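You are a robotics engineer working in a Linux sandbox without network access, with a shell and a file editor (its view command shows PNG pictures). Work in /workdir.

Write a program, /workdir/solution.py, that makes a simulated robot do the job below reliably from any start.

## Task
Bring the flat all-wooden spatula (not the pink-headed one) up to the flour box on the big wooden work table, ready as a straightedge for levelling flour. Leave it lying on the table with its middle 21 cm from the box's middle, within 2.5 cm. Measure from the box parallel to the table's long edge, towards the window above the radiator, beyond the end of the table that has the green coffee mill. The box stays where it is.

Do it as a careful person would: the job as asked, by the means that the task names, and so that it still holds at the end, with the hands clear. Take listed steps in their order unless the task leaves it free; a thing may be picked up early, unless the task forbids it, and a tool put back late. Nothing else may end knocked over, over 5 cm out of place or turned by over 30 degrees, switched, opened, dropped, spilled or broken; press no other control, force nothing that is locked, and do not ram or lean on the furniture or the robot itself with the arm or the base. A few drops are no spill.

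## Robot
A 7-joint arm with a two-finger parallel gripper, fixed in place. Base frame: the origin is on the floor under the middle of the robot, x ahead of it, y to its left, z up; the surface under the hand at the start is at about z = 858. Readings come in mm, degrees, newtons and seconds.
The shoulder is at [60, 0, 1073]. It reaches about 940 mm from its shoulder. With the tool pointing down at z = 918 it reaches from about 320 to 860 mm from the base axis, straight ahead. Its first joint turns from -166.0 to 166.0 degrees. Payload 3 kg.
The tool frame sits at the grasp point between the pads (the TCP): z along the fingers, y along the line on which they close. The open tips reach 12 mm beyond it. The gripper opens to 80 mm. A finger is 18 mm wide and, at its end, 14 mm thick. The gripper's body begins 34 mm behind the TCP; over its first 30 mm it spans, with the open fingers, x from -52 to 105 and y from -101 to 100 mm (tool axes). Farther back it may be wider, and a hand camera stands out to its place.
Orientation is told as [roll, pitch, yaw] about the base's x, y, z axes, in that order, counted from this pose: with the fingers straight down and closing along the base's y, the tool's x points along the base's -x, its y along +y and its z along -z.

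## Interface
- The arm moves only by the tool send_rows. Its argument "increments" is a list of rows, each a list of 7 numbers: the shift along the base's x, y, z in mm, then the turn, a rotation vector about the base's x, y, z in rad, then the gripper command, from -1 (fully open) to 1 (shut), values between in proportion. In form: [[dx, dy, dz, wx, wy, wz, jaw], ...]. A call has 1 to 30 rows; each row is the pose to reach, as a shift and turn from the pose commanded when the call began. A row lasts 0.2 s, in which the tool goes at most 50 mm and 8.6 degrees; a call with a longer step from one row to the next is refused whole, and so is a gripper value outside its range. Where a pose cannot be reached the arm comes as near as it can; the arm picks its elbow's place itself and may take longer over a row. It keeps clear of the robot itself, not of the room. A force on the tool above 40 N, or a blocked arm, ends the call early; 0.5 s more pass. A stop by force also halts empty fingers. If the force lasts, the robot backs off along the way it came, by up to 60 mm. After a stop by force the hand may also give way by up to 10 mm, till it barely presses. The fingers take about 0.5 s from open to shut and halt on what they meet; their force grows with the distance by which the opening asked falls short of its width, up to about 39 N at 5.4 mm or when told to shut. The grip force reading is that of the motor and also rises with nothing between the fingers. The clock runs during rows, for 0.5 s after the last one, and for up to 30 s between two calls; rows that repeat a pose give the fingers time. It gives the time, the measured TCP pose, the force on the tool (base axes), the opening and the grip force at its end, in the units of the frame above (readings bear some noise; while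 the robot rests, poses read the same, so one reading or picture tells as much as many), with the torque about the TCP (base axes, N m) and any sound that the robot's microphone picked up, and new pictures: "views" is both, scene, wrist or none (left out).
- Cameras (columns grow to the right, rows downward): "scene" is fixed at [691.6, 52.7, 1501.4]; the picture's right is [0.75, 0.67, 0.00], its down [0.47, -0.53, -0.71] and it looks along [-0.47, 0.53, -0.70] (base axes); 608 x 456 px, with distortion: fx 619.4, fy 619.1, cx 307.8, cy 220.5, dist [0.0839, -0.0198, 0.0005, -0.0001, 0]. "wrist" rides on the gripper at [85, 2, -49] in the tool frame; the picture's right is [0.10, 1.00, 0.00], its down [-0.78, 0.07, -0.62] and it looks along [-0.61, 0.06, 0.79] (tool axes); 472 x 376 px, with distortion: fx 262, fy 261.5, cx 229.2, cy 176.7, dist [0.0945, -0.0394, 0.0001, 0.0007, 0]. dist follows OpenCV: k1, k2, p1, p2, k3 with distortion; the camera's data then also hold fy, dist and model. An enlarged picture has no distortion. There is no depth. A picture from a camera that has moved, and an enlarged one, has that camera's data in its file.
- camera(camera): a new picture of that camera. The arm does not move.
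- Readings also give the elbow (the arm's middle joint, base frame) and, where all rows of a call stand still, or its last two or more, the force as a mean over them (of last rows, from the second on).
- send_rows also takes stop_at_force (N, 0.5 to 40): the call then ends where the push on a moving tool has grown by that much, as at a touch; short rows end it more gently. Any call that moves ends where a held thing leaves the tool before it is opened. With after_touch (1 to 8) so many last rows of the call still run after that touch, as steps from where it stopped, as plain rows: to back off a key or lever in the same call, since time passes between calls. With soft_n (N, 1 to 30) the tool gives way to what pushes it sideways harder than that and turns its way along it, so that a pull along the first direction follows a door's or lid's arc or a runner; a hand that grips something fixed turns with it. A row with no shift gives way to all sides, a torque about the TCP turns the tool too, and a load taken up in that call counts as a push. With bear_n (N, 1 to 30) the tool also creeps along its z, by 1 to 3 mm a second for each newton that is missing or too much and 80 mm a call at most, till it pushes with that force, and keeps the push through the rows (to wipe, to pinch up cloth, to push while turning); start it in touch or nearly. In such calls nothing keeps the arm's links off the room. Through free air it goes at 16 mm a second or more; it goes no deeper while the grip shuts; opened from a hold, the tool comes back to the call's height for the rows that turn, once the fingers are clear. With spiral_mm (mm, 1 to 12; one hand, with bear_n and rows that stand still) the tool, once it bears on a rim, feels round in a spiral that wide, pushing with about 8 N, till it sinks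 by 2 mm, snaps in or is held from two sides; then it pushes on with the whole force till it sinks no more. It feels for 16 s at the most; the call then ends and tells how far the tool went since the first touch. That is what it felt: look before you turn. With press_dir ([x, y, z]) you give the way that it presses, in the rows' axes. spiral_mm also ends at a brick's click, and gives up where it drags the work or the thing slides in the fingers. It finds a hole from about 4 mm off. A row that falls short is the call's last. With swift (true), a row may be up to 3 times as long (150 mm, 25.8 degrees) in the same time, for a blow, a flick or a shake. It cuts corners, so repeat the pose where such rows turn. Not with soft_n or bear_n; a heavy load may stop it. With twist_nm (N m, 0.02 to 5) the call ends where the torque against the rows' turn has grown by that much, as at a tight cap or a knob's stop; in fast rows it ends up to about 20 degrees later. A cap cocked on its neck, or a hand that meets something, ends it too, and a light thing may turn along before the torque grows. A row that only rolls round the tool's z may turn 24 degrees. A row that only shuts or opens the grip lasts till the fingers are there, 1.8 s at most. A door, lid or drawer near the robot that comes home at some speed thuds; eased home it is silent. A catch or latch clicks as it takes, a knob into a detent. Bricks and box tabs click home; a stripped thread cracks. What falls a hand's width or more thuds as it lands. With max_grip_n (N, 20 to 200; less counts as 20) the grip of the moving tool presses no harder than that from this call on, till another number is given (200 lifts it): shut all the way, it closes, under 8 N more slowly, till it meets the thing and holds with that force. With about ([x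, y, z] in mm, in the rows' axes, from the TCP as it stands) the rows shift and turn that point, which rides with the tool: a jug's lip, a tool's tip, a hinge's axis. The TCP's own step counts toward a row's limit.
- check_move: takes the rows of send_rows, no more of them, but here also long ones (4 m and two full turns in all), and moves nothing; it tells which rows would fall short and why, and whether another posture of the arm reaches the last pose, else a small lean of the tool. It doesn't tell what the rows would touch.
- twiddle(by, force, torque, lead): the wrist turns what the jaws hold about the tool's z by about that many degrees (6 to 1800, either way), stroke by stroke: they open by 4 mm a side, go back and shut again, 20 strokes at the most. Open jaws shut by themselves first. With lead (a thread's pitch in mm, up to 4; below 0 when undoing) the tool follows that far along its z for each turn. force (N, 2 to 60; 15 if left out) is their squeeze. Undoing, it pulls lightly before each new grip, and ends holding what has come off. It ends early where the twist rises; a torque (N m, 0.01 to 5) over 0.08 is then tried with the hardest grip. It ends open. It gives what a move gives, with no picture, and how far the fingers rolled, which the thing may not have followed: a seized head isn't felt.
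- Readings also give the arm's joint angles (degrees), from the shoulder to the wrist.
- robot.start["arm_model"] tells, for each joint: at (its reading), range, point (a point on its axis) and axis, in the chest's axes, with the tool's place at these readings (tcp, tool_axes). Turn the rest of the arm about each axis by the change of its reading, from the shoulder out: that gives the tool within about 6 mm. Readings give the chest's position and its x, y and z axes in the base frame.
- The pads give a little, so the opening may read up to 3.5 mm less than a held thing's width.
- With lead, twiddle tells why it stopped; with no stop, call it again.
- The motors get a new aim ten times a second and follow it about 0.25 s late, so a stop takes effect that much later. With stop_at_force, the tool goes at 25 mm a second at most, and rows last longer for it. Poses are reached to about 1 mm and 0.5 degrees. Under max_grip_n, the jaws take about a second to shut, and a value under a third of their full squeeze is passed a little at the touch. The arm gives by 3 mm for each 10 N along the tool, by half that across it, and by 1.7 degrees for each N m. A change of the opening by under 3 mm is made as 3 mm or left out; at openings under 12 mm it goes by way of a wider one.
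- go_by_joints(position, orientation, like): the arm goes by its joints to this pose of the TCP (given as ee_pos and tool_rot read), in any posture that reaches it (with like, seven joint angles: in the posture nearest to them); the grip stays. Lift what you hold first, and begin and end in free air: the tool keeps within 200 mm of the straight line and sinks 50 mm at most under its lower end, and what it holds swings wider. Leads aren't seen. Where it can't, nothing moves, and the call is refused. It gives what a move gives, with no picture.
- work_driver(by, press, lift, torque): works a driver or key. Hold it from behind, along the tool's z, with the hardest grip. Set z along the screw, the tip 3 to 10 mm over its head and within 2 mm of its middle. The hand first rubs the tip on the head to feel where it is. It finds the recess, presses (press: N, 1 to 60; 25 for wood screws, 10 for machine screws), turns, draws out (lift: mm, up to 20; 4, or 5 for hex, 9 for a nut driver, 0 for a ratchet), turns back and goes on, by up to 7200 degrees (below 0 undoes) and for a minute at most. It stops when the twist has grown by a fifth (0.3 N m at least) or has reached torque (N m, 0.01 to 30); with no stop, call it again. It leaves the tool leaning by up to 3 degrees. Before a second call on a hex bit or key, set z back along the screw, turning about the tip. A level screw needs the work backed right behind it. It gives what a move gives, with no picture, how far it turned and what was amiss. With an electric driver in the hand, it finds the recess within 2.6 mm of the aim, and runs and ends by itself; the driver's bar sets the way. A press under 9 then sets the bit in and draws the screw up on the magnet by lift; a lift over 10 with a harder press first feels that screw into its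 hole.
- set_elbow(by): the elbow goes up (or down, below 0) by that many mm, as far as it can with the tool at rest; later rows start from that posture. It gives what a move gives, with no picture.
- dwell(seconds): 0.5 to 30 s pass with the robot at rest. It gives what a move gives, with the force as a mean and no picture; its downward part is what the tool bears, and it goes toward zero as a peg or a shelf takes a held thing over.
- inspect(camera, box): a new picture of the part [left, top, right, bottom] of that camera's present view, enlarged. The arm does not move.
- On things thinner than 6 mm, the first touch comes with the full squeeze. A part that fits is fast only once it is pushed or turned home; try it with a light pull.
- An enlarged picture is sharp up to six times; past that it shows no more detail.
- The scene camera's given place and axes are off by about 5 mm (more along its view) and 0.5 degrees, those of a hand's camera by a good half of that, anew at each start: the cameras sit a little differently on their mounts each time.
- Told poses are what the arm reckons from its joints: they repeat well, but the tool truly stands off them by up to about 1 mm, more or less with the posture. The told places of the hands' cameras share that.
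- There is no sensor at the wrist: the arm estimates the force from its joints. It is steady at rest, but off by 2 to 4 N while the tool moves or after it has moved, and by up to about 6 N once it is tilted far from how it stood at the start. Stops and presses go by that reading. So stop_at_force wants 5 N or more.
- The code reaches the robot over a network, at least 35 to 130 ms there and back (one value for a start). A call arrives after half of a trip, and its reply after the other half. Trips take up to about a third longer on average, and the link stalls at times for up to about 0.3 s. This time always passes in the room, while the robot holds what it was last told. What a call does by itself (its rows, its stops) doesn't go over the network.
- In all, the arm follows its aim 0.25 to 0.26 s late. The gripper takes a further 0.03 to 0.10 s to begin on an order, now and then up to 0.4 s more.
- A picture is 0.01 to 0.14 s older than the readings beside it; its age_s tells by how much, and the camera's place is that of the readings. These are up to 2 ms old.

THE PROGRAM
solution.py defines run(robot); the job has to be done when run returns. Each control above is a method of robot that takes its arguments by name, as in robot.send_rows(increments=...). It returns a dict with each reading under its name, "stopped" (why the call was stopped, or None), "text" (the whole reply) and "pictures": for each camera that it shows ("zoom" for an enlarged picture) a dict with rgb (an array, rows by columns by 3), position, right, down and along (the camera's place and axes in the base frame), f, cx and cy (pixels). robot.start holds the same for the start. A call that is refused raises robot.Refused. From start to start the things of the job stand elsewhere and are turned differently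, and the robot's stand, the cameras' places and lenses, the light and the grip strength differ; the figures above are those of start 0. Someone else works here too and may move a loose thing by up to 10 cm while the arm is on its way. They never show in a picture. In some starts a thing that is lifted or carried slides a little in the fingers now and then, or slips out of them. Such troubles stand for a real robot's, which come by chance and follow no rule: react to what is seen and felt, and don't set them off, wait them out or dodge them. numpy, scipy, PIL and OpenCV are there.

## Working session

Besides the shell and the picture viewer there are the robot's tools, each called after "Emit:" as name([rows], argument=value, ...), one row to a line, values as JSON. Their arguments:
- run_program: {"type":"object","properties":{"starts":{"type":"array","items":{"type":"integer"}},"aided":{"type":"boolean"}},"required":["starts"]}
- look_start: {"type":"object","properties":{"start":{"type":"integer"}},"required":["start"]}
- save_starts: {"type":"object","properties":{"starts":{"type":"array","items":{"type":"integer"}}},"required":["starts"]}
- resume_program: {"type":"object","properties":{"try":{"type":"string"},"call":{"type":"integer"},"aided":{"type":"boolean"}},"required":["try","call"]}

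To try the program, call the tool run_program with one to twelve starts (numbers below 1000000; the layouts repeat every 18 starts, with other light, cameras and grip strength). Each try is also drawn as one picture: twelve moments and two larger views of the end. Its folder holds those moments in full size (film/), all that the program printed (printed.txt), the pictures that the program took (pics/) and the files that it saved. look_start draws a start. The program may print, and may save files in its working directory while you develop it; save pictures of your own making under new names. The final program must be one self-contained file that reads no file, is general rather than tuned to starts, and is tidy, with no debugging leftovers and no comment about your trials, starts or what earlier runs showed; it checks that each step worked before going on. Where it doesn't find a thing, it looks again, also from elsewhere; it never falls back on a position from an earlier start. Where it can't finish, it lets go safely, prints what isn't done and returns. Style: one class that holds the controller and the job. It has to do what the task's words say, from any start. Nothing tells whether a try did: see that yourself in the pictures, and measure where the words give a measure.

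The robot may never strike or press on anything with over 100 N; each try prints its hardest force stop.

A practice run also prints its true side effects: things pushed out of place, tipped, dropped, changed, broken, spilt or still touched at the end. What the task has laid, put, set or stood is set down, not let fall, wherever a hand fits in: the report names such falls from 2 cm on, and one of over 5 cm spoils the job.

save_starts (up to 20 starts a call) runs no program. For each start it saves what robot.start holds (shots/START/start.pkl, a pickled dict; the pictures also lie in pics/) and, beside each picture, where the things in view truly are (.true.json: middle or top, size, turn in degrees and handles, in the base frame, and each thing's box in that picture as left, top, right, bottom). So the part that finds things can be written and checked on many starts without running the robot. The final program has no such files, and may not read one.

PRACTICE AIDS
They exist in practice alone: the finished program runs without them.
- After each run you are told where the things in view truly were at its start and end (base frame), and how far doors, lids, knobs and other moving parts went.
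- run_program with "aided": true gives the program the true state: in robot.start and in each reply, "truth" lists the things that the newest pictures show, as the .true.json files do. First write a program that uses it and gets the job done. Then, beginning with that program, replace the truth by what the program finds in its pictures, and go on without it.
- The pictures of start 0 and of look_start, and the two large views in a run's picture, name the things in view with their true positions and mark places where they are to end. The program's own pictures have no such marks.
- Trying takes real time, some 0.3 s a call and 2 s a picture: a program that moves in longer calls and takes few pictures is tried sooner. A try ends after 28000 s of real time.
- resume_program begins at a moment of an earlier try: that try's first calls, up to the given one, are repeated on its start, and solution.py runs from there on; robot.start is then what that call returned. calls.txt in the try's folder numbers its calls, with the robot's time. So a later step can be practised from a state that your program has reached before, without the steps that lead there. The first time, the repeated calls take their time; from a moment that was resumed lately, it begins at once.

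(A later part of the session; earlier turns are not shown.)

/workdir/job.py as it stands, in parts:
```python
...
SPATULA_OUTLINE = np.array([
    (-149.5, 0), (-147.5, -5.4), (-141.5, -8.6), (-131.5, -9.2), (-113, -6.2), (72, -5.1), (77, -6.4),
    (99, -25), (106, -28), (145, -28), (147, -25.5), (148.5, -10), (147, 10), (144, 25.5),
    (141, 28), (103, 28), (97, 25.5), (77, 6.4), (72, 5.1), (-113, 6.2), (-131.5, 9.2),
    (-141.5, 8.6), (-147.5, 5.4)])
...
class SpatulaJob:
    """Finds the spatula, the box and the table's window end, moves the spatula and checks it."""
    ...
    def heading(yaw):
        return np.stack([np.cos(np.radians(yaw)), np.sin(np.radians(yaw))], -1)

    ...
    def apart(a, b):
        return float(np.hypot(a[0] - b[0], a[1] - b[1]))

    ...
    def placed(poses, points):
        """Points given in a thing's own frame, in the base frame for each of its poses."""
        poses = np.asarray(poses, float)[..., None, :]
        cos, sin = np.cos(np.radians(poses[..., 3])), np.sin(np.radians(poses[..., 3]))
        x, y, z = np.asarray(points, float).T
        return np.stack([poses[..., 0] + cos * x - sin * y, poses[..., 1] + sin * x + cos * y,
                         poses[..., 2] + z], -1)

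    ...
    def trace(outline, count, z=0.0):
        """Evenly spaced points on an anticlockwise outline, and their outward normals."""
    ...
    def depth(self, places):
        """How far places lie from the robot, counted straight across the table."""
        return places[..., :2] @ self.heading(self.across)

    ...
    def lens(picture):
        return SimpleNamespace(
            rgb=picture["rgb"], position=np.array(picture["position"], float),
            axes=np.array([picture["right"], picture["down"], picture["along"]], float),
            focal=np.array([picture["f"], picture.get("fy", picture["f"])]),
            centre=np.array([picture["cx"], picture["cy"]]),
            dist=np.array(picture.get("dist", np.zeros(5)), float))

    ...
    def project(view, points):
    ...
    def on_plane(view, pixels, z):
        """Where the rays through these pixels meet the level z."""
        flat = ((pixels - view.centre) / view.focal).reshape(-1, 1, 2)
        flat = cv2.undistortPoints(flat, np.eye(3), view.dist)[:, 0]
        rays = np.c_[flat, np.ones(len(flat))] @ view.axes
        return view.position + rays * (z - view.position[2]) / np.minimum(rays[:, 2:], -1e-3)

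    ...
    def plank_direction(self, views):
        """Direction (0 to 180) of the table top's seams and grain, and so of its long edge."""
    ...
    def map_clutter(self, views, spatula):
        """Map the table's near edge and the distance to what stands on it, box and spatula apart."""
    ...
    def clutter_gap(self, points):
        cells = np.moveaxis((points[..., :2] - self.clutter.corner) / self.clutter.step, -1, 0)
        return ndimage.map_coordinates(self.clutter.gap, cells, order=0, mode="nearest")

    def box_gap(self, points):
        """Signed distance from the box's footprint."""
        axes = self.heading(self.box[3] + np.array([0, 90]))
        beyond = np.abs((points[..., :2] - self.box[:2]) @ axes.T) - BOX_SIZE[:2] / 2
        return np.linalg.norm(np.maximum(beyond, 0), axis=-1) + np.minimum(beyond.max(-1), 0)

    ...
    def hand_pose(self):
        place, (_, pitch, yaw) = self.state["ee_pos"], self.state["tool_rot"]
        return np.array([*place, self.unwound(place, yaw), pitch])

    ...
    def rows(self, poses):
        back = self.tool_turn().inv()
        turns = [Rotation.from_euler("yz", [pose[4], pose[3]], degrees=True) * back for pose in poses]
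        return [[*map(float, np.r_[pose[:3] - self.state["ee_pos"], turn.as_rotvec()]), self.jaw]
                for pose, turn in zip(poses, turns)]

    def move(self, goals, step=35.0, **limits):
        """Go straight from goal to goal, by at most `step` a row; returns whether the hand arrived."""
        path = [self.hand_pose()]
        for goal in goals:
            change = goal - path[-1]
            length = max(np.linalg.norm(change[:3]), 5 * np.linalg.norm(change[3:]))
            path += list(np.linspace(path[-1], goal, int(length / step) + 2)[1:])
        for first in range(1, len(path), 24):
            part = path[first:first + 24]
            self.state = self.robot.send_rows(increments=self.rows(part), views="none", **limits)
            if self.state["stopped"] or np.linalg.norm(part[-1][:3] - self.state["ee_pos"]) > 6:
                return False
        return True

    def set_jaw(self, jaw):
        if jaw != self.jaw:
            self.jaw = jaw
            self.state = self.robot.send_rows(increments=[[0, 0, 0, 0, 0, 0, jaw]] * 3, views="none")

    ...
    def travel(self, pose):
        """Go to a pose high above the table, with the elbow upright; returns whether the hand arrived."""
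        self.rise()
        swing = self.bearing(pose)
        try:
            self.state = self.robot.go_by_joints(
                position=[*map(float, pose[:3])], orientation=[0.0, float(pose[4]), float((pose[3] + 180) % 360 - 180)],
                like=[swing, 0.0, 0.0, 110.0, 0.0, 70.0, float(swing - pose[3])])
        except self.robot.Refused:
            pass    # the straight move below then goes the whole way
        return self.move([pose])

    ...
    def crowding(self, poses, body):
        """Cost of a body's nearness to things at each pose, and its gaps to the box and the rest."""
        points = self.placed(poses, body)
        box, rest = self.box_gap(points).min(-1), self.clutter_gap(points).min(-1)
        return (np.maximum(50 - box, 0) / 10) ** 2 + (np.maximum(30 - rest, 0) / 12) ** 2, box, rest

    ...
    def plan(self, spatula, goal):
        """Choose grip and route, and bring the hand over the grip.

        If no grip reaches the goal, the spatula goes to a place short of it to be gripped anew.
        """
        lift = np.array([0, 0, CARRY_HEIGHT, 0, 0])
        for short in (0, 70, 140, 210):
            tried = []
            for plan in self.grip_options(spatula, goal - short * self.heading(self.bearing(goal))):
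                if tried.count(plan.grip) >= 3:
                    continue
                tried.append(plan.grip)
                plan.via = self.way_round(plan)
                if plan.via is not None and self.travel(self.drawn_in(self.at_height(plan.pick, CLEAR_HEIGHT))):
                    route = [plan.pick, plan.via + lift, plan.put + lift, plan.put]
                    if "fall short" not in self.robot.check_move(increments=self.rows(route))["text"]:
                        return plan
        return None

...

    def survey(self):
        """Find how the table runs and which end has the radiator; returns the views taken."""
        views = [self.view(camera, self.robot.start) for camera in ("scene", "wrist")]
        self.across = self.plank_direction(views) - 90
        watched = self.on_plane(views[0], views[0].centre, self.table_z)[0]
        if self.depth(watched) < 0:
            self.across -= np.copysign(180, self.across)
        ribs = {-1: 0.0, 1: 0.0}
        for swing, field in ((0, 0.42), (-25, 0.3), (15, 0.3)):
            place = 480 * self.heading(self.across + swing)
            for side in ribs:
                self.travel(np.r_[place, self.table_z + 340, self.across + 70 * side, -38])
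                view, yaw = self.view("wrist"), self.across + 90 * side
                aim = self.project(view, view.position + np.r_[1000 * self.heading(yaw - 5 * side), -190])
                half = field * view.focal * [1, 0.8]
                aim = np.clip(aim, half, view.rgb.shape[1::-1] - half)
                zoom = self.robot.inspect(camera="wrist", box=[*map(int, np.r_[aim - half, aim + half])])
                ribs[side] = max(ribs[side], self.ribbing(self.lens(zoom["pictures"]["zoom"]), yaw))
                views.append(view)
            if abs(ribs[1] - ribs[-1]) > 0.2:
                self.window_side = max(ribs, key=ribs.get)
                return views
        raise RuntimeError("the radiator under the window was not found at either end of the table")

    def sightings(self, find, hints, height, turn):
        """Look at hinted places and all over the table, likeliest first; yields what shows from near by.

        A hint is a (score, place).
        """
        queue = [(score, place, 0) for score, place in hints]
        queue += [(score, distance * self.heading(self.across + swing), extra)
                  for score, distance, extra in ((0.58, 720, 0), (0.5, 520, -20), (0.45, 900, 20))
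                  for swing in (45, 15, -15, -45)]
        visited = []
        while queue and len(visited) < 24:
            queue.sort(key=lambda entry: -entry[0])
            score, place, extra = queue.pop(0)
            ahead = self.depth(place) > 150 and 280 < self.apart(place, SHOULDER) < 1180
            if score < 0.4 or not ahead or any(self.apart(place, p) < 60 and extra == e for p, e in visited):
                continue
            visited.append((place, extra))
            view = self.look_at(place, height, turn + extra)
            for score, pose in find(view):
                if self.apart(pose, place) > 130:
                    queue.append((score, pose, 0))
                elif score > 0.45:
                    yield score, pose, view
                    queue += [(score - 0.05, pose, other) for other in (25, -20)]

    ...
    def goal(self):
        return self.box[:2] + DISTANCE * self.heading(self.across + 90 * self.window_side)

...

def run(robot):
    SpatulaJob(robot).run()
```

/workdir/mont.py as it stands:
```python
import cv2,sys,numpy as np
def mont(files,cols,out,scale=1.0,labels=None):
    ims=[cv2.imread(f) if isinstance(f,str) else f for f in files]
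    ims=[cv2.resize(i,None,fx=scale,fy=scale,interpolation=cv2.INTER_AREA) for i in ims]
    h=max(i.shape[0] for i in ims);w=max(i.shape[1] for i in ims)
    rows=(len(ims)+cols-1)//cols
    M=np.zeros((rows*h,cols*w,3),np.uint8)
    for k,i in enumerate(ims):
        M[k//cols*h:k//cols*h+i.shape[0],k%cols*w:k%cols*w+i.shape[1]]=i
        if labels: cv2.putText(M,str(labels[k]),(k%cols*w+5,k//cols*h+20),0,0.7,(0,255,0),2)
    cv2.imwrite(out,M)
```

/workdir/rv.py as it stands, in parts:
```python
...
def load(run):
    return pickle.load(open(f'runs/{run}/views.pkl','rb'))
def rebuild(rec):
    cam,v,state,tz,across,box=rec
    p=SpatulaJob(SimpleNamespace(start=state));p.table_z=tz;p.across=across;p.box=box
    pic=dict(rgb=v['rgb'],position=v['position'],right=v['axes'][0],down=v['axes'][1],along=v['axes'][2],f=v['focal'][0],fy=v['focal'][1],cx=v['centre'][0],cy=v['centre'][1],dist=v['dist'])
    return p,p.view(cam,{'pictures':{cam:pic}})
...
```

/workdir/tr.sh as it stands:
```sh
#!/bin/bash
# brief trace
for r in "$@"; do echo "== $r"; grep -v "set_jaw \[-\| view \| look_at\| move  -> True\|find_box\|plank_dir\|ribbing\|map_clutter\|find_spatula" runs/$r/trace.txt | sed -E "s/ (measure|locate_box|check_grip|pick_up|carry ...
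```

Emit:
run_program(starts=[36,37,38,43,45,47,48,50,52,53])

```text
start 36: the program ran to its end; ended at 139 s after 113 calls; force stops 0; side effects: none; picture: runs/010_start36/film.png
truly, at the start (base frame, mm): wooden spatula middle [322.0, 462.0, 869.0], turned 80.0 degrees; work table top [780.0, 640.0, 863.0], turned 97.0 degrees; timer dial middle [553.0, 233.0, 914.0], turned to 0.0 degrees (shut 0.0, open 330.0); stewed apple piece middle [415.0, -114.0, 878.0], turned 142.0 degrees; wind-up timer middle [553.0, 233.0, 883.0], turned -76.0 degrees; stewed apple bowl middle [436.0, -131.0, 889.0], turned 142.0 degrees; stewed apple piece middle [457.0, -132.0, 879.0], turned 142.0 degrees; stewed apple piece middle [428.0, -152.0, 877.0], turned 148.0 degrees; cheese cube middle [673.0, 80.0, 883.0], turned 151.0 degrees; cheese cube middle [691.0, 112.0, 883.0], turned 151.0 degrees; cheese cube middle [705.0, 62.0, 883.0], turned 151.0 degrees; saucer middle [698.0, 87.0, 875.0], turned 17.0 degrees; cheese cube middle [723.0, 94.0, 883.0], turned 151.0 degrees
truly, at the end (base frame, mm): wooden spatula middle [537.0, 577.0, 869.0], turned 56.0 degrees; work table top [780.0, 640.0, 863.0], turned 97.0 degrees; timer dial middle [553.0, 233.0, 914.0], turned to 0.0 degrees (shut 0.0, open 330.0); wind-up timer middle [553.0, 233.0, 883.0], turned -76.0 degrees; flour box middle [507.0, 782.0, 953.0], turned 97.0 degrees
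truly, parts that move: timer dial turns from 0 (shut) to 330 (open) degrees: 0 at the start, 0 to 0 on the way, 0 at the end
Done: the spatula lies 2 mm from its place by the flour box.

start 37: the program ran to its end; ended at 80 s after 57 calls; force stops 0; side effects: none; picture: runs/010_start37/film.png
truly, at the start (base frame, mm): wooden spatula middle [497.0, 128.0, 861.0], turned 89.0 degrees; work table top [842.0, 497.0, 856.0], turned 88.0 degrees; flour box middle [573.0, 714.0, 946.0], turned 88.0 degrees; silicone spatula middle [335.0, 731.0, 862.0], turned 91.0 degrees
truly, at the end (base frame, mm): wooden spatula middle [563.0, 505.0, 861.0], turned 125.0 degrees; work table top [842.0, 497.0, 856.0], turned 88.0 degrees; flour box middle [573.0, 714.0, 946.0], turned 88.0 degrees; timer dial middle [641.0, 127.0, 906.0], turned to 0.0 degrees (shut 0.0, open 330.0); wind-up timer middle [641.0, 127.0, 876.0], turned -149.0 degrees
truly, parts that move: timer dial turns from 0 (shut) to 330 (open) degrees: 0 at the start, 0 to 0 on the way, 0 at the end
Done: the spatula lies 2 mm from its place by the flour box.

start 38: the program ran to its end; ended at 120 s after 88 calls; force stops 0; side effects: none; picture: runs/010_start38/film.png
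truly, at the start (base frame, mm): wooden spatula middle [689.0, 213.0, 862.0], turned 131.0 degrees
truly, at the end (base frame, mm): wooden spatula middle [639.0, 487.0, 862.0], turned 105.0 degrees; work table top [812.0, 475.0, 857.0], turned 142.0 degrees; flour box middle [472.0, 617.0, 947.0], turned 142.0 degrees
truly, parts that move: timer dial turns from 0 (shut) to 330 (open) degrees: 0 at the start, 0 to 0 on the way, 0 at the end; mill paddle turns from 0 (shut) to 360 (open) degrees: -0 at the start, -0 to -0 on the way, -0 at the end
Done: the spatula lies 4 mm from its place by the flour box.

start 43: the program ran to its end; ended at 77 s after 55 calls; force stops 0; side effects: none; picture: runs/010_start43/film.png
truly, at the start (base frame, mm): wooden spatula middle [207.0, 402.0, 862.0], turned 171.0 degrees; work table top [297.0, 826.0, 857.0], turned 175.0 degrees; timer dial middle [574.0, 545.0, 907.0], turned to 0.0 degrees (shut 0.0, open 330.0); wind-up timer middle [574.0, 545.0, 877.0], turned -26.0 degrees
truly, at the end (base frame, mm): wooden spatula middle [115.0, 779.0, 862.0], turned 135.0 degrees; work table top [297.0, 826.0, 857.0], turned 175.0 degrees; flour box middle [-95.0, 793.0, 947.0], turned 175.0 degrees
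truly, parts that move: timer dial turns from 0 (shut) to 330 (open) degrees: 0 at the start, 0 to 0 on the way, 0 at the end
Done: the spatula lies 4 mm from its place by the flour box.

start 45: the program ran to its end; ended at 79 s after 56 calls; force stops 0; side effects: none; picture: runs/010_start45/film.png
truly, at the start (base frame, mm): wooden spatula middle [418.0, 185.0, 869.0], turned 86.0 degrees; work table top [852.0, 446.0, 864.0], turned 84.0 degrees; timer dial middle [552.0, 107.0, 914.0], turned to 0.0 degrees (shut 0.0, open 330.0); wind-up timer middle [552.0, 107.0, 884.0], turned -148.0 degrees; cheese cube middle [608.0, -31.0, 883.0], turned 131.0 degrees; cheese cube middle [581.0, -55.0, 883.0], turned 131.0 degrees; cheese cube middle [633.0, -58.0, 883.0], turned 131.0 degrees; cheese cube middle [605.0, -83.0, 883.0], turned 131.0 degrees; saucer middle [607.0, -57.0, 875.0], turned -3.0 degrees; stewed apple piece middle [378.0, -241.0, 879.0], turned 137.0 degrees; stewed apple bowl middle [357.0, -239.0, 890.0], turned 137.0 degrees; stewed apple piece middle [338.0, -220.0, 879.0], turned 137.0 degrees; stewed apple piece middle [347.0, -259.0, 878.0], turned 143.0 degrees; cheese dish middle [895.0, -84.0, 889.0], turned 89.0 degrees
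truly, at the end (base frame, mm): wooden spatula middle [579.0, 371.0, 870.0], turned 122.0 degrees; work table top [852.0, 446.0, 864.0], turned 84.0 degrees; timer dial middle [552.0, 107.0, 914.0], turned to 0.0 degrees (shut 0.0, open 330.0); wind-up timer middle [552.0, 107.0, 884.0], turned -148.0 degrees; flour box middle [606.0, 575.0, 954.0], turned 84.0 degrees
truly, parts that move: timer dial turns from 0 (shut) to 330 (open) degrees: 0 at the start, 0 to 0 on the way, 0 at the end; mill paddle turns from 0 (shut) to 360 (open) degrees: -0 at the start, -0 to -0 on the way, -0 at the end; food mill crank turns from 0 (shut) to 360 (open) degrees: -0 at the start, -0 to -0 on the way, -0 at the end
Done: the spatula lies 8 mm from its place by the flour box.

start 47: the program ran to its end; ended at 74 s after 56 calls; force stops 0; side effects: none; picture: runs/010_start47/film.png
truly, at the start (base frame, mm): wooden spatula middle [450.0, 460.0, 869.0], turned 108.0 degrees; work table top [784.0, 621.0, 863.0], turned 96.0 degrees; stewed apple piece middle [459.0, -91.0, 877.0], turned 55.0 degrees; stewed apple bowl middle [479.0, -99.0, 889.0], turned 49.0 degrees; stewed apple piece middle [498.0, -79.0, 878.0], turned 49.0 degrees; stewed apple piece middle [478.0, -120.0, 879.0], turned 49.0 degrees; cheese cube middle [621.0, 77.0, 883.0], turned 110.0 degrees; cheese cube middle [634.0, 42.0, 883.0], turned 110.0 degrees; timer dial middle [569.0, 284.0, 914.0], turned to 0.0 degrees (shut 0.0, open 330.0); saucer middle [645.0, 66.0, 875.0], turned -24.0 degrees; cheese cube middle [656.0, 90.0, 883.0], turned 110.0 degrees; cheese cube middle [668.0, 55.0, 883.0], turned 110.0 degrees; wind-up timer middle [569.0, 284.0, 883.0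], turned -61.0 degrees
truly, at the end (base frame, mm): wooden spatula middle [599.0, 651.0, 869.0], turned 54.0 degrees; work table top [784.0, 621.0, 863.0], turned 96.0 degrees; timer dial middle [569.0, 284.0, 914.0], turned to 0.0 degrees (shut 0.0, open 330.0); wind-up timer middle [569.0, 284.0, 883.0], turned -61.0 degrees; flour box middle [570.0, 858.0, 953.0], turned 96.0 degrees; food mill crank middle [945.0, 444.0, 1095.0], turned to -0.0 degrees (shut 0.0, open 360.0)
truly, parts that move: timer dial turns from 0 (shut) to 330 (open) degrees: 0 at the start, 0 to 0 on the way, 0 at the end; food mill crank turns from 0 (shut) to 360 (open) degrees: -0 at the start, -0 to -0 on the way, -0 at the end; mill paddle turns from 0 (shut) to 360 (open) degrees: -0 at the start, -0 to -0 on the way, -0 at the end
Done: the spatula lies 5 mm from its place by the flour box.

start 48: the program ran to its end; ended at 78 s after 58 calls; force stops 0; side effects: none; picture: runs/010_start48/film.png
truly, at the start (base frame, mm): wooden spatula middle [297.0, 311.0, 868.0], turned 85.0 degrees; work table top [794.0, 568.0, 862.0], turned 92.0 degrees; timer dial middle [599.0, 237.0, 912.0], turned to 0.0 degrees (shut 0.0, open 330.0); wind-up timer middle [599.0, 237.0, 882.0], turned -69.0 degrees
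truly, at the end (base frame, mm): wooden spatula middle [628.0, 693.0, 868.0], turned 55.0 degrees; work table top [794.0, 568.0, 862.0], turned 92.0 degrees; timer dial middle [599.0, 237.0, 912.0], turned to 0.0 degrees (shut 0.0, open 330.0); wind-up timer middle [599.0, 237.0, 882.0], turned -69.0 degrees
truly, parts that move: timer dial turns from 0 (shut) to 330 (open) degrees: 0 at the start, 0 to 0 on the way, 0 at the end
Done: the spatula lies 2 mm from its place by the flour box.

start 50: the program ran to its end; ended at 74 s after 57 calls; force stops 0; side effects: none; picture: runs/010_start50/film.png
truly, at the start (base frame, mm): wooden spatula middle [566.0, 372.0, 869.0], turned 92.0 degrees; timer dial middle [666.0, 181.0, 913.0], turned to 0.0 degrees (shut 0.0, open 330.0); wind-up timer middle [666.0, 181.0, 883.0], turned -145.0 degrees
truly, at the end (base frame, mm): wooden spatula middle [699.0, 512.0, 869.0], turned 50.0 degrees; work table top [836.0, 520.0, 863.0], turned 91.0 degrees; timer dial middle [666.0, 181.0, 913.0], turned to 0.0 degrees (shut 0.0, open 330.0); wind-up timer middle [666.0, 181.0, 883.0], turned -145.0 degrees; flour box middle [690.0, 722.0, 953.0], turned 91.0 degrees; mill paddle middle [980.0, 375.0, 1011.0], turned to -0.0 degrees (shut 0.0, open 360.0); food mill middle [987.0, 342.0, 969.0], turned -89.0 degrees
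truly, parts that move: timer dial turns from 0 (shut) to 330 (open) degrees: 0 at the start, 0 to 0 on the way, 0 at the end; mill paddle turns from 0 (shut) to 360 (open) degrees: -0 at the start, -0 to -0 on the way, -0 at the end
Done: the spatula lies 2 mm from its place by the flour box.

start 52: the program ran to its end; ended at 164 s after 120 calls; force stops 0; side effects: none; picture: runs/010_start52/film.png
truly, at the start (base frame, mm): wooden spatula middle [425.0, 362.0, 864.0], turned -177.0 degrees; timer dial middle [556.0, 531.0, 909.0], turned to 0.0 degrees (shut 0.0, open 330.0); wind-up timer middle [556.0, 531.0, 879.0], turned -13.0 degrees
truly, at the end (base frame, mm): wooden spatula middle [119.0, 759.0, 864.0], turned 137.0 degrees; work table top [279.0, 778.0, 859.0], turned 176.0 degrees; flour box middle [-90.0, 769.0, 949.0], turned 176.0 degrees
truly, parts that move: timer dial turns from 0 (shut) to 330 (open) degrees: 0 at the start, 0 to 0 on the way, 0 at the end; citrus press lever turns from 0 (shut) to 95 (open) degrees: 95 at the start, 95 to 95 on the way, 95 at the end
Done: the spatula lies 2 mm from its place by the flour box.

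start 53: the program ran to its end; ended at 77 s after 57 calls; force stops 0; side effects: none; picture: runs/010_start53/film.png
truly, at the start (base frame, mm): wooden spatula middle [508.0, 645.0, 863.0], turned 89.0 degrees; work table top [869.0, 459.0, 857.0], turned 89.0 degrees; timer dial middle [643.0, 142.0, 907.0], turned to 0.0 degrees (shut 0.0, open 330.0); wind-up timer middle [643.0, 142.0, 877.0], turned -127.0 degrees
truly, at the end (base frame, mm): wooden spatula middle [726.0, 470.0, 863.0], turned 53.0 degrees; work table top [869.0, 459.0, 857.0], turned 89.0 degrees; timer dial middle [643.0, 142.0, 907.0], turned to 0.0 degrees (shut 0.0, open 330.0); wind-up timer middle [643.0, 142.0, 877.0], turned -127.0 degrees; food mill crank middle [1006.0, 264.0, 1089.0], turned to -0.0 degrees (shut 0.0, open 360.0); flour box middle [727.0, 676.0, 947.0], turned 89.0 degrees; mill paddle middle [1007.0, 309.0, 1005.0], turned to -0.0 degrees (shut 0.0, open 360.0); food mill middle [1013.0, 275.0, 962.0], turned -91.0 degrees
truly, parts that move: timer dial turns from 0 (shut) to 330 (open) degrees: 0 at the start, 0 to 0 on the way, 0 at the end; food mill crank turns from 0 (shut) to 360 (open) degrees: -0 at the start, -0 to -0 on the way, -0 at the end; mill paddle turns from 0 (shut) to 360 (open) degrees: -0 at the start, -0 to -0 on the way, -0 at the end
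Done: the spatula lies 3 mm from its place by the flour box.
```

```bash
cd /workdir && grep "REFUSED\|CHECK" runs/010*/trace.txt | cut -c1-300;  grep "move  -> False" runs/010*/trace.txt | grep -v "changed by as" | cut -c1-170; W=190 ./tr.sh 010_start36 010_start52 | grep -v "check_grip\|box_has\|feel_down\|changed by as\|carry\|set_jaw\|pick_up\|nearby .* -> \["; grep -h ribbing runs/0{08,09,10}*/trace.txt | awk '{printf "%s ", $6}'
```

```text
runs/010_start52/trace.txt:REFUSED go_by_joints [-428.39, 436.77, 1207.68] [0.0, -6.0, 112.41] it found no way there; nothing moved
runs/010_start52/trace.txt:REFUSED go_by_joints [-488.3, 465.72, 1255.08] [0.0, -33.0, 103.75] it found no way there; nothing moved
runs/010_start36/trace.txt:76.0 move  -> False [295.1, 310.4, 898.9, 80.1, 0.2] q[50, -8, 3, 158, 0, 30, -27] o0.0 stopped in row 4: the held thing left the tool; the com
runs/010_start52/trace.txt:17.3 move  -> False [-231.2, 454.1, 1203.7, 131.3, -20.0] q[162, -20, -36, 122, -12, 54, 0] o80.1  [0.0]
runs/010_start52/trace.txt:18.8 move  -> False [-230.8, 454.2, 1203.9, 131.4, -20.1] q[162, -20, -36, 122, -12, 54, 0] o80.1  [0.0]
runs/010_start52/trace.txt:108.4 move  -> False [181.9, 696.2, 894.8, 134.8, 0.1] q[76, 39, 5, 88, -4, 54, -53] o0.0 stopped in row 3: the held thing left the tool; the c
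== 010_start36
20.4 locate_box -> [[507.0, 778.0, 859.8, 95.8], [v4, v5]] [0.16, [404.0, 1063.0, 845.2, 95.5]] [0.8]
30.6 measure -> [321.0, 458.6, 859.8, 80.2] [[507.0, 778.0, 859.8, 95.8], 859.75, 7.0] [3.4]
33.0 plan [[321.0, 458.6, 859.8, 80.2], [532.6, 569.6]] -> {cost: 0.27, grip: [-85, 1], pick: [306.6, 374.9, 872.2, 80.2, 0.0], put: [485.4, 498.9, 872.2, 56.2, 0.0], middle: 85, via: [306.6
39.1 spatula_nearby [[321.0, 458.6, 859.8, 80.2]] -> None [0.85, [314.8, 409.1, 859.8, 80.0]] [0.1]
49.2 locate_box -> [[508.0, 779.0, 859.5, 96.2], [v11, v12]] [0.19, [567.0, 867.0, 872.8, 143.8]] [0.9]
59.1 measure -> [309.8, 394.4, 859.8, 80.1] [[508.0, 779.0, 859.5, 96.2], 859.75, 7.0] [3.4]
61.8 plan [[309.8, 394.4, 859.8, 80.1], [533.6, 570.6]] -> {cost: 0.27, grip: [-85, 1], pick: [295.2, 310.6, 872.2, 80.1, 0.0], put: [486.2, 500.0, 872.2, 56.1, 0.0], middle: 85, via: [295.2
76.0 move  -> False [295.1, 310.4, 898.9, 80.1, 0.2] q[50, -8, 3, 158, 0, 30, -27] o0.0 stopped in row 4: the held thing left the tool; the commande [0.0]
86.4 locate_box -> [[507.0, 779.0, 859.9, 96.0], [v21, v22]] [0.16, [403.0, 1065.0, 845.4, 95.5]] [0.8]
95.8 measure -> [307.4, 393.6, 863.4, 79.8] [[507.0, 779.0, 859.9, 96.0], 863.4, 7.0] [3.2]
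99.5 plan [[307.4, 393.6, 863.4, 79.8], [532.6, 570.6]] -> {cost: 0.27, grip: [-85, 1], pick: [292.4, 309.9, 875.9, 79.8, 0.0], put: [484.8, 500.3, 875.9, 55.8, 0.0], middle: 85, via: [292.4
134.9 locate_box -> [[508.0, 780.0, 858.5, 96.8], [v32, v33]] [0.19, [564.0, 863.0, 873.8, 144.5]] [0.8]
138.8 measure -> [534.6, 572.7, 863.5, 55.8] [[508.0, 780.0, 858.5, 96.8], 863.5, 7.0] [1.6]
== 010_start52
REFUSED go_by_joints [-428.39, 436.77, 1207.68] [0.0, -6.0, 112.41] it found no way there; nothing moved
17.3 move  -> False [-231.2, 454.1, 1203.7, 131.3, -20.0] q[162, -20, -36, 122, -12, 54, 0] o80.1  [0.0]
REFUSED go_by_joints [-488.3, 465.72, 1255.08] [0.0, -33.0, 103.75] it found no way there; nothing moved
18.8 move  -> False [-230.8, 454.2, 1203.9, 131.4, -20.1] q[162, -20, -36, 122, -12, 54, 0] o80.1  [0.0]
31.6 locate_box -> [[-87.0, 769.0, 856.2, 176.8], [v7, v8]] [0.23, [-277.0, 1181.0, 844.2, 311.2]] [2.4]
43.8 measure -> [426.1, 359.5, 856.2, 182.7] [[-87.0, 769.0, 856.2, 176.8], 856.25, 86.5] [5.3]
48.7 plan [[426.1, 359.5, 856.2, 182.7], [122.6, 756.2]] -> {cost: 0.67, grip: [-85, 1], pick: [511.0, 363.5, 868.8, 182.7, 0.0], put: [182.4, 695.8, 868.8, 134.7, 0.0], middle: 85, via: [46
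55.2 spatula_nearby [[426.1, 359.5, 856.2, 182.7]] -> None [0.51, [472.4, 359.3, 856.2, 176.0]] [0.1]
68.2 locate_box -> [[-87.0, 769.0, 856.2, 355.8], [v14, v15]] [0.22, [-274.0, 1178.0, 852.5, 349.8]] [0.9]
82.0 measure -> [331.1, 353.2, 856.2, 183.2] [[-87.0, 769.0, 856.2, 355.8], 856.25, 86.5] [4.0]
86.3 plan [[331.1, 353.2, 856.2, 183.2], [122.6, 756.2]] -> {cost: 0.53, grip: [-85, 1], pick: [416.0, 357.8, 868.8, 183.1, 0.0], put: [182.9, 696.2, 868.8, 135.1, 0.0], middle: 85, via: [41
108.4 move  -> False [181.9, 696.2, 894.8, 134.8, 0.1] q[76, 39, 5, 88, -4, 54, -53] o0.0 stopped in row 3: the held thing left the tool; the commande [0.0]
119.0 locate_box -> [[-87.0, 768.0, 857.8, 175.8], [v25, v26]] [0.27, [-250.0, 1138.0, 879.4, 171.2]] [0.8]
121.5 measure -> [133.7, 745.8, 858.6, 136.5] [[-87.0, 768.0, 857.8, 175.8], 858.6, 86.5] [1.7]
125.4 plan [[133.7, 745.8, 858.6, 136.5], [122.6, 755.2]] -> {cost: 0.0, grip: [-85, 1], pick: [195.3, 687.3, 871.1, 136.5, 0.0], put: [184.3, 696.7, 871.1, 136.5, 0.0], middle: 85, via: [19
160.7 locate_box -> [[-87.0, 769.0, 856.8, 175.8], [v33, v34]] [0.26, [-252.0, 1136.0, 880.1, 171.5]] [0.7]
164.0 measure -> [124.8, 756.0, 858.6, 137.0] [[-87.0, 769.0, 856.8, 175.8], 858.6, 86.5] [1.7]
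0.9 0.3 0.94 0.35 0.9 0.28 0.92 0.33 0.82 0.35 0.96 0.32 0.84 0.31 0.93 0.34 0.88 0.28 0.89 0.39 0.72 0.35 0.7 0.47 0.95 0.45 0.87 0.25 0.9 0.28 0.9 0.28 0.84 0.36 0.97 0.38 0.94 0.32 0.92 0.33 0.55 0.3 0.78 0.33 0.95 0.4 0.97 0.34 0.93 0.37 0.9 0.29 0.72 0.41 0.93 0.33 
```

```bash
cd /workdir && for f in runs/0{08,09,10}*; do echo $f $(grep -h ribbing $f/trace.txt | awk '{printf "%s ", $6}'); done | awk '$2<0.8 || $3>0.39'; ls runs/010_start38/pics | head -12
```

```text
runs/009_start16 0.72 0.35
runs/009_start2 0.7 0.47
runs/009_start3 0.95 0.45
runs/010_start38 0.55 0.3
runs/010_start43 0.78 0.33
runs/010_start45 0.95 0.4
runs/010_start52 0.72 0.41
000_scene.json
000_scene.png
000_wrist.json
000_wrist.png
005_wrist.json
005_wrist.png
006_zoom.json
006_zoom.png
010_wrist.json
010_wrist.png
011_zoom.json
011_zoom.png
```

```bash
cd /workdir && python3 - <<'EOF'
from mont import *
import glob
F=[]
for r in ('009_start16','009_start2','010_start38','010_start52'):
    z=sorted(glob.glob(f'runs/{r}/pics/*zoom.png'));F+=[cv2.imread(x)[::-1,::-1] for x in z]
print(F[0].shape)
mont(F,4,'pics/m.png',380/F[0].shape[1])
EOF
```

```text
(376, 472, 3)
```

View /workdir/pics/m.png

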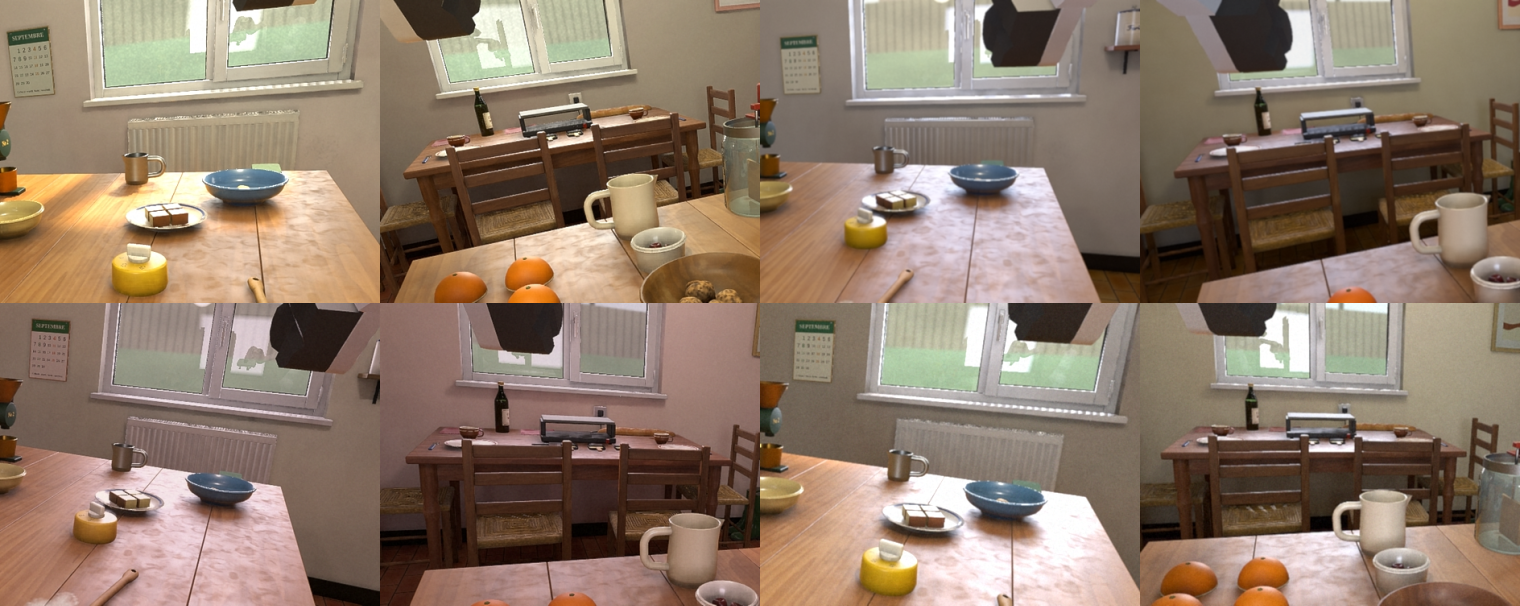

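```bash
cd /workdir && cp job.py job_v2.py && python3 - <<'EOF'
s=open('job.py').read()
a=s.index("    def survey(");b=s.index("    def sightings(")
s=s[:a]+'''    def look_along(self, side, swing, height, field):
        """Look beyond one end of the table; returns the view and how much a radiator shows there."""
        place = 480 * self.heading(self.across + swing * side)
        self.travel(np.r_[place, self.table_z + height, self.across + 70 * side, -38])
        view, yaw = self.view("wrist"), self.across + 90 * side
        aim = self.project(view, view.position + np.r_[1000 * self.heading(yaw - 5 * side), -0.56 * height])
        half = field * view.focal * [1, 0.8]
        aim = np.clip(aim, half, view.rgb.shape[1::-1] - half)
        zoom = self.robot.inspect(camera="wrist", box=[*map(int, np.r_[aim - half, aim + half])])
        return view, self.ribbing(self.lens(zoom["pictures"]["zoom"]), yaw)

    def survey(self):
        """Find how the table runs and which end has the radiator; returns the views taken."""
        views = [self.view(camera, self.robot.start) for camera in ("scene", "wrist")]
        self.across = self.plank_direction(views) - 90
        if self.depth(self.on_plane(views[0], views[0].centre, self.table_z)[0]) < 0:
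            self.across -= np.copysign(180, self.across)
        ribs = {-1: 0.0, 1: 0.0}
        for swing, height, field, margin in ((0, 340, 0.42, 0.35), (25, 420, 0.3, 0.25), (12, 380, 0.24, 0.12)):
            for side in ribs:
                view, ribbing = self.look_along(side, swing, height, field)
                views.append(view)
                ribs[side] = max(ribs[side], ribbing)
            if abs(ribs[1] - ribs[-1]) > margin:
                self.window_side = max(ribs, key=ribs.get)
                return views
        raise RuntimeError("the radiator under the window was not found at either end of the table")

'''+s[b:]
a=s.index("    def move(");b=s.index("    def set_jaw(")
s=s[:a]+'''    def in_reach(self, poses):
        return "fall short" not in self.robot.check_move(increments=self.rows(poses))["text"]

'''+s[a:]
s=s.replace('''            pass    # the straight move below then goes the whole way
''','''            if not self.in_reach(np.linspace(self.hand_pose(), pose, 5)[1:]):
                return False
''')
s=s.replace('''                    route = [plan.pick, plan.via + lift, plan.put + lift, plan.put]
                    if "fall short" not in self.robot.check_move(increments=self.rows(route))["text"]:
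''','''                    if self.in_reach([plan.pick, plan.via + lift, plan.put + lift, plan.put]):
''')
s=s.replace("for swing in (45, 15, -15, -45)","for swing in (15, 45, -15, -45)")
open('job.py','w').write(s)
open('solution.py','w').write(s+'''
def run(robot):
    j=SpatulaJob(robot)
    views = [j.view(camera, robot.start) for camera in ("scene", "wrist")]
    j.across = j.plank_direction(views) - 90
    if j.depth(j.on_plane(views[0], views[0].centre, j.table_z)[0]) < 0: j.across -= np.copysign(180, j.across)
    for a in ((0, 340, 0.42), (25, 420, 0.3), (12, 380, 0.24)):
        print([(round(j.look_along(s,*a)[1],2),np.round(j.state['joint angles']).astype(int).tolist()) for s in (-1,1)])
''')
EOF
```

```text
(no output)
```

Emit:
run_program(starts=[38,2,52,3], aided=true)

```text
start 38: the program ran to its end; ended at 33 s after 25 calls; force stops 0; side effects: none; picture: runs/011_start38/film.png
truly, at the start (base frame, mm): wooden spatula middle [689.0, 213.0, 862.0], turned 131.0 degrees
truly, at the end (base frame, mm): wooden spatula middle [689.0, 213.0, 862.0], turned 131.0 degrees; silicone spatula middle [131.0, 338.0, 863.0], turned 130.0 degrees; flour box middle [472.0, 617.0, 947.0], turned 142.0 degrees; orange half middle [-6.0, 536.0, 875.0], turned 107.0 degrees
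[(0.55, [39, -27, 28, 130, -27, 71, 91]), (0.32, [56, -28, -10, 135, 35, 66, -87])]
[(0.79, [38, -36, 3, 132, -33, 67, 68]), (0.27, [83, -32, -6, 130, 28, 56, -54])]
[(0.79, [37, -32, 17, 132, -29, 68, 79]), (0.22, [68, -30, -7, 133, 33, 61, -72])]

start 2: the program ran to its end; ended at 29 s after 24 calls; force stops 0; side effects: none; picture: runs/011_start2/film.png
truly, at the start (base frame, mm): wooden spatula middle [689.0, 213.0, 859.0], turned 131.0 degrees; work table top [812.0, 475.0, 853.0], turned 142.0 degrees; silicone spatula middle [131.0, 338.0, 859.0], turned 130.0 degrees; flour box middle [472.0, 617.0, 943.0], turned 142.0 degrees; walnut middle [258.0, 715.0, 872.0], turned 14.0 degrees; orange half middle [-6.0, 536.0, 871.0], turned 107.0 degrees
truly, at the end (base frame, mm): wooden spatula middle [689.0, 213.0, 859.0], turned 131.0 degrees; work table top [812.0, 475.0, 853.0], turned 142.0 degrees; silicone spatula middle [131.0, 338.0, 859.0], turned 130.0 degrees; flour box middle [472.0, 617.0, 943.0], turned 142.0 degrees; orange half middle [-6.0, 536.0, 871.0], turned 107.0 degrees
[(0.72, [40, -27, 28, 130, -27, 71, 92]), (0.51, [56, -28, -10, 134, 36, 67, -87])]
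[(0.84, [39, -36, 3, 132, -33, 67, 68]), (0.37, [82, -32, -5, 130, 28, 56, -54])]
[(0.83, [42, -31, 13, 131, -31, 69, 81]), (0.26, [69, -31, -7, 133, 33, 61, -72])]

start 52: the program ran to its end; ended at 31 s after 26 calls; force stops 0; side effects: none; picture: runs/011_start52/film.png
truly, at the start (base frame, mm): wooden spatula middle [425.0, 362.0, 864.0], turned -177.0 degrees; timer dial middle [556.0, 531.0, 909.0], turned to 0.0 degrees (shut 0.0, open 330.0); wind-up timer middle [556.0, 531.0, 879.0], turned -13.0 degrees
truly, at the end (base frame, mm): wooden spatula middle [425.0, 362.0, 864.0], turned -177.0 degrees; flour box middle [-90.0, 769.0, 949.0], turned 176.0 degrees; silicone spatula middle [-160.0, 289.0, 865.0], turned 154.0 degrees; walnut middle [-278.0, 638.0, 878.0], turned -40.0 degrees
truly, parts that move: timer dial turns from 0 (shut) to 330 (open) degrees: 0 at the start, 0 to 0 on the way, 0 at the end
[(0.73, [71, -20, 31, 124, -29, 72, 94]), (0.36, [96, -23, -13, 130, 35, 64, -86])]
[(0.94, [66, -31, 10, 128, -30, 65, 68]), (0.32, [145, -30, -28, 126, 13, 51, -45])]
[(0.95, [77, -24, 14, 126, -33, 70, 84]), (0.59, [103, -24, -7, 128, 34, 60, -73])]

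start 3: the program ran to its end; ended at 29 s after 24 calls; force stops 0; side effects: none; picture: runs/011_start3/film.png
truly, at the start (base frame, mm): wooden spatula middle [417.0, 380.0, 869.0], turned 82.0 degrees; timer dial middle [574.0, 60.0, 914.0], turned to 0.0 degrees (shut 0.0, open 330.0); wind-up timer middle [574.0, 60.0, 883.0], turned -54.0 degrees; stewed apple bowl middle [397.0, -221.0, 889.0], turned 103.0 degrees; stewed apple piece middle [378.0, -233.0, 877.0], turned 109.0 degrees
truly, at the end (base frame, mm): wooden spatula middle [417.0, 380.0, 869.0], turned 82.0 degrees; work table top [856.0, 430.0, 863.0], turned 85.0 degrees; timer dial middle [574.0, 60.0, 914.0], turned to 0.0 degrees (shut 0.0, open 330.0); wind-up timer middle [574.0, 60.0, 883.0], turned -54.0 degrees; cheese cube middle [638.0, -149.0, 883.0], turned 131.0 degrees; cheese cube middle [665.0, -124.0, 883.0], turned 131.0 degrees
truly, parts that move: timer dial turns from 0 (shut) to 330 (open) degrees: 0 at the start, 0 to 0 on the way, 0 at the end
[(0.96, [-14, -32, 19, 136, -30, 68, 88]), (0.37, [5, -32, -21, 136, 29, 69, -88])]
[(0.98, [-25, -38, 1, 134, -33, 62, 61]), (0.32, [14, -39, -2, 134, 32, 63, -62])]
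[(0.97, [-17, -35, 8, 136, -33, 66, 76]), (0.33, [3, -35, -7, 135, 34, 68, -78])]
```

```bash
cd /workdir && cat > t11.py <<'EOF'
from rv import *
import sys,glob,re,time,collections
from multiprocessing import Pool
def setup(f):
    V=load(f[5:]);T=open(f+'/trace.txt').read()
    ns=[int(x) for x in re.findall(r"v(\d+)",re.search(r"map_clutter (.*) ->",T)[1])]
    m=re.search(r"measure .* -> (\[.*?\]) (\[\[.*\]) \[",T);sp=np.array(eval(m[1]));box,tz,ac=eval(m[2])
    last=int(re.findall(r"-> v(\d+)",T[:m.start()])[-1]);ns=sorted(set(ns+[last]))
    views=[rebuild(V[n])[1] for n in ns];p=rebuild(V[ns[0]])[0];p.box=np.array(box);p.table_z=tz;p.across=ac;p.window_side=-1
    p.map_clutter(views,sp);p.travel=p.in_reach=lambda x:True
    return p,sp
def one(f):
    p,sp=setup(f);rng=np.random.default_rng(1);o=f[5:];C=collections.Counter();tm=0
    for k in range(40):
        s=sp+np.r_[rng.uniform(50,100)*p.heading(rng.uniform(0,360)),0,rng.uniform(-15,15)+(180 if k>=32 else 0)]
        P=p.placed(s,p.trace(SPATULA_OUTLINE,60)[0])
        if p.box_gap(P).min()<5 or p.clutter_gap(P).min()<5 or p.depth(P).min()<p.clutter.edge-10: continue
        t=time.time();pl=p.plan(s,p.goal());tm=max(tm,time.time()-t)
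        if pl is None: o+=f'\n   NONE {np.round(s-sp).tolist()}';continue
        C[pl.grip]+=1
        path=np.r_[np.linspace(pl.pick,pl.via,40),np.linspace(pl.via,pl.put,40)];c,b,r=p.crowding(path,pl.body)
        short=p.apart(p.placed(pl.put,[(pl.middle,0,0)])[0],p.goal())
        if b.min()<20 or r.min()<8 or short>5: o+=f'\n   d{np.round(s-sp).astype(int).tolist()} {pl.grip} lean{pl.pick[4]:.0f} cost{pl.cost:.0f} box{b.min():.0f} rest{r.min():.0f}({r[0]:.0f},{r[-1]:.0f}) short{short:.0f} turn{pl.put[3]-pl.pick[3]:.0f}'
    return o+f'\n   t{tm:.1f} {dict(C)}'
if __name__=='__main__':
    with Pool(2) as P: print('\n'.join(P.map(one,sorted(glob.glob('runs/010*'))+[f'runs/009_start{k}' for k in (3,4,5,6,10,13,15)])))
EOF
time python3 t11.py
```

```text
010_start36
   t0.3 {(-85, 1): 32, (-85, -1): 3}
010_start37
   d[72, -23, 0, -11] (-35, 1) lean0 cost18 box53 rest-18(-18,114) short0 turn-30
   d[24, -52, 0, 5] (-35, 1) lean0 cost5 box48 rest7(11,120) short0 turn30
   d[66, -65, 0, -1] (0, 1) lean0 cost25 box48 rest-25(-25,120) short0 turn36
   d[64, 3, 0, 4] (-85, 1) lean0 cost14 box58 rest-16(-14,110) short0 turn36
   d[44, -74, 0, -7] (0, 1) lean0 cost8 box57 rest5(5,127) short0 turn-36
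   d[69, -60, 0, 5] (-35, 1) lean0 cost18 box59 rest-18(-18,110) short0 turn36
   d[85, 35, 0, 10] (60, 1) lean0 cost21 box52 rest-16(-16,81) short0 turn66
   t1.0 {(-35, 1): 6, (-85, 1): 13, (60, 1): 4, (0, 1): 5, (35, 1): 3, (-65, 1): 1, (-105, 1): 1, (-85, -1): 7}
010_start38
   t0.3 {(-65, 1): 4, (-85, 1): 33, (-35, 1): 3}
010_start43
   t0.3 {(-85, 1): 39, (-35, 1): 1}
010_start45
   d[72, -23, 0, -11] (60, 1) lean0 cost11 box48 rest5(5,126) short0 turn-66
   d[1, -51, 0, 1] (-105, 1) lean0 cost1 box52 rest-5(28,46) short0 turn36
   d[24, -52, 0, 5] (-105, 1) lean0 cost5 box49 rest-5(7,50) short0 turn30
   d[66, -65, 0, -1] (-85, 1) lean0 cost12 box57 rest-14(-11,65) short0 turn-42
   d[44, -74, 0, -7] (-85, 1) lean0 cost5 box56 rest5(5,65) short0 turn-36
   d[-24, -45, 0, 13] (-105, 1) lean0 cost2 box51 rest5(21,46) short0 turn24
   d[69, -60, 0, 5] (-65, 1) lean0 cost15 box48 rest-21(-15,80) short0 turn30
   t0.4 {(60, 1): 2, (-85, 1): 16, (-105, 1): 3, (0, 1): 3, (-65, 1): 4, (35, 1): 1, (-35, 1): 2, (-85, -1): 8}
010_start47
   d[44, -74, 0, -7] (60, 1) lean0 cost8 box102 rest7(10,171) short0 turn114
   t0.2 {(-85, 1): 14, (-35, 1): 7, (-65, 1): 4, (60, 1): 2, (-85, -1): 8}
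010_start48
   d[1, -51, 0, 1] (-65, 1) lean0 cost1 box78 rest83(165,117) short70 turn-18
   d[16, -65, 0, -6] (-65, 1) lean0 cost1 box79 rest74(159,117) short70 turn-12
   d[-15, -97, 0, 1] (0, 1) lean-10 cost6 box72 rest74(175,76) short70 turn-6
   d[-51, -9, 0, -1] (-65, 1) lean0 cost1 box80 rest92(215,112) short70 turn-18
   d[-34, -41, 0, 11] (-35, 1) lean0 cost3 box73 rest64(190,103) short70 turn-18
   d[-39, -47, 0, 9] (-35, 1) lean0 cost3 box74 rest67(195,103) short70 turn-18
   d[-24, -45, 0, 13] (-65, 1) lean0 cost1 box79 rest92(176,117) short70 turn-30
   d[7, -62, 0, -9] (-65, 1) lean0 cost1 box81 rest85(169,112) short70 turn-12
   t0.2 {(-105, 1): 18, (-65, 1): 5, (0, 1): 1, (-35, 1): 2, (-85, 1): 1, (-105, -1): 4}
010_start50
   t0.2 {(35, 1): 2, (-85, 1): 14, (-35, 1): 4, (0, 1): 4, (-65, 1): 5, (60, 1): 1, (-85, -1): 8}
010_start52
   t0.3 {(-85, 1): 28, (0, 1): 4, (35, 1): 6, (60, 1): 1, (-35, 1): 1}
010_start53
   d[-67, -58, 0, 13] (-85, 1) lean0 cost1 box43 rest5(5,183) short0 turn-54
   NONE [4.0, 100.0, 0.0, 173.0]
   NONE [59.0, 61.0, 0.0, 176.0]
   t0.2 {(-85, 1): 21, (-122, 1): 5, (-105, 1): 6, (35, -1): 2, (-35, -1): 2, (60, -1): 2}
009_start3
   d[85, 35, 0, 10] (-85, 1) lean0 cost0 box14 rest70(70,98) short0 turn30
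   t0.3 {(-85, 1): 32, (-85, -1): 5, (0, -1): 2, (-35, -1): 1}
009_start4
   t0.3 {(-85, 1): 17, (-122, 1): 3, (-85, -1): 4, (0, -1): 1, (60, -1): 1}
009_start5
   d[32, 83, 0, 9] (-85, 1) lean0 cost1 box15 rest90(95,95) short0 turn30
   d[69, -60, 0, 5] (0, 1) lean0 cost4 box54 rest7(10,153) short0 turn36
   t0.3 {(-65, 1): 4, (-85, 1): 20, (-35, 1): 2, (0, 1): 2, (-85, -1): 5, (0, -1): 1, (-35, -1): 1}
009_start6
   t0.3 {(-85, 1): 21, (-65, 1): 1, (-85, -1): 2}
009_start10
   d[34, 54, 0, 14] (-85, 1) lean0 cost0 box52 rest7(7,189) short0 turn6
   t0.2 {(-85, 1): 18, (-85, -1): 4, (35, -1): 1, (-65, -1): 1}
009_start13
   t0.3 {(-85, 1): 25, (-35, 1): 2, (-65, 1): 1, (-122, 1): 1, (0, 1): 2, (35, 1): 1, (-85, -1): 7, (-105, -1): 1}
009_start15
   d[-37, 90, 0, -2] (-85, 1) lean0 cost0 box53 rest5(10,32) short0 turn36
   d[52, 29, 0, 11] (-85, 1) lean0 cost0 box50 rest7(7,32) short0 turn24
   d[-41, 41, 0, -5] (-85, 1) lean0 cost0 box40 rest-5(5,29) short0 turn42
   t0.2 {(-85, 1): 15, (-65, 1): 1, (-85, -1): 3, (-35, -1): 1, (0, -1): 1}
real	1m6.920s
user	2m6.348s
sys	0m3.180s
```

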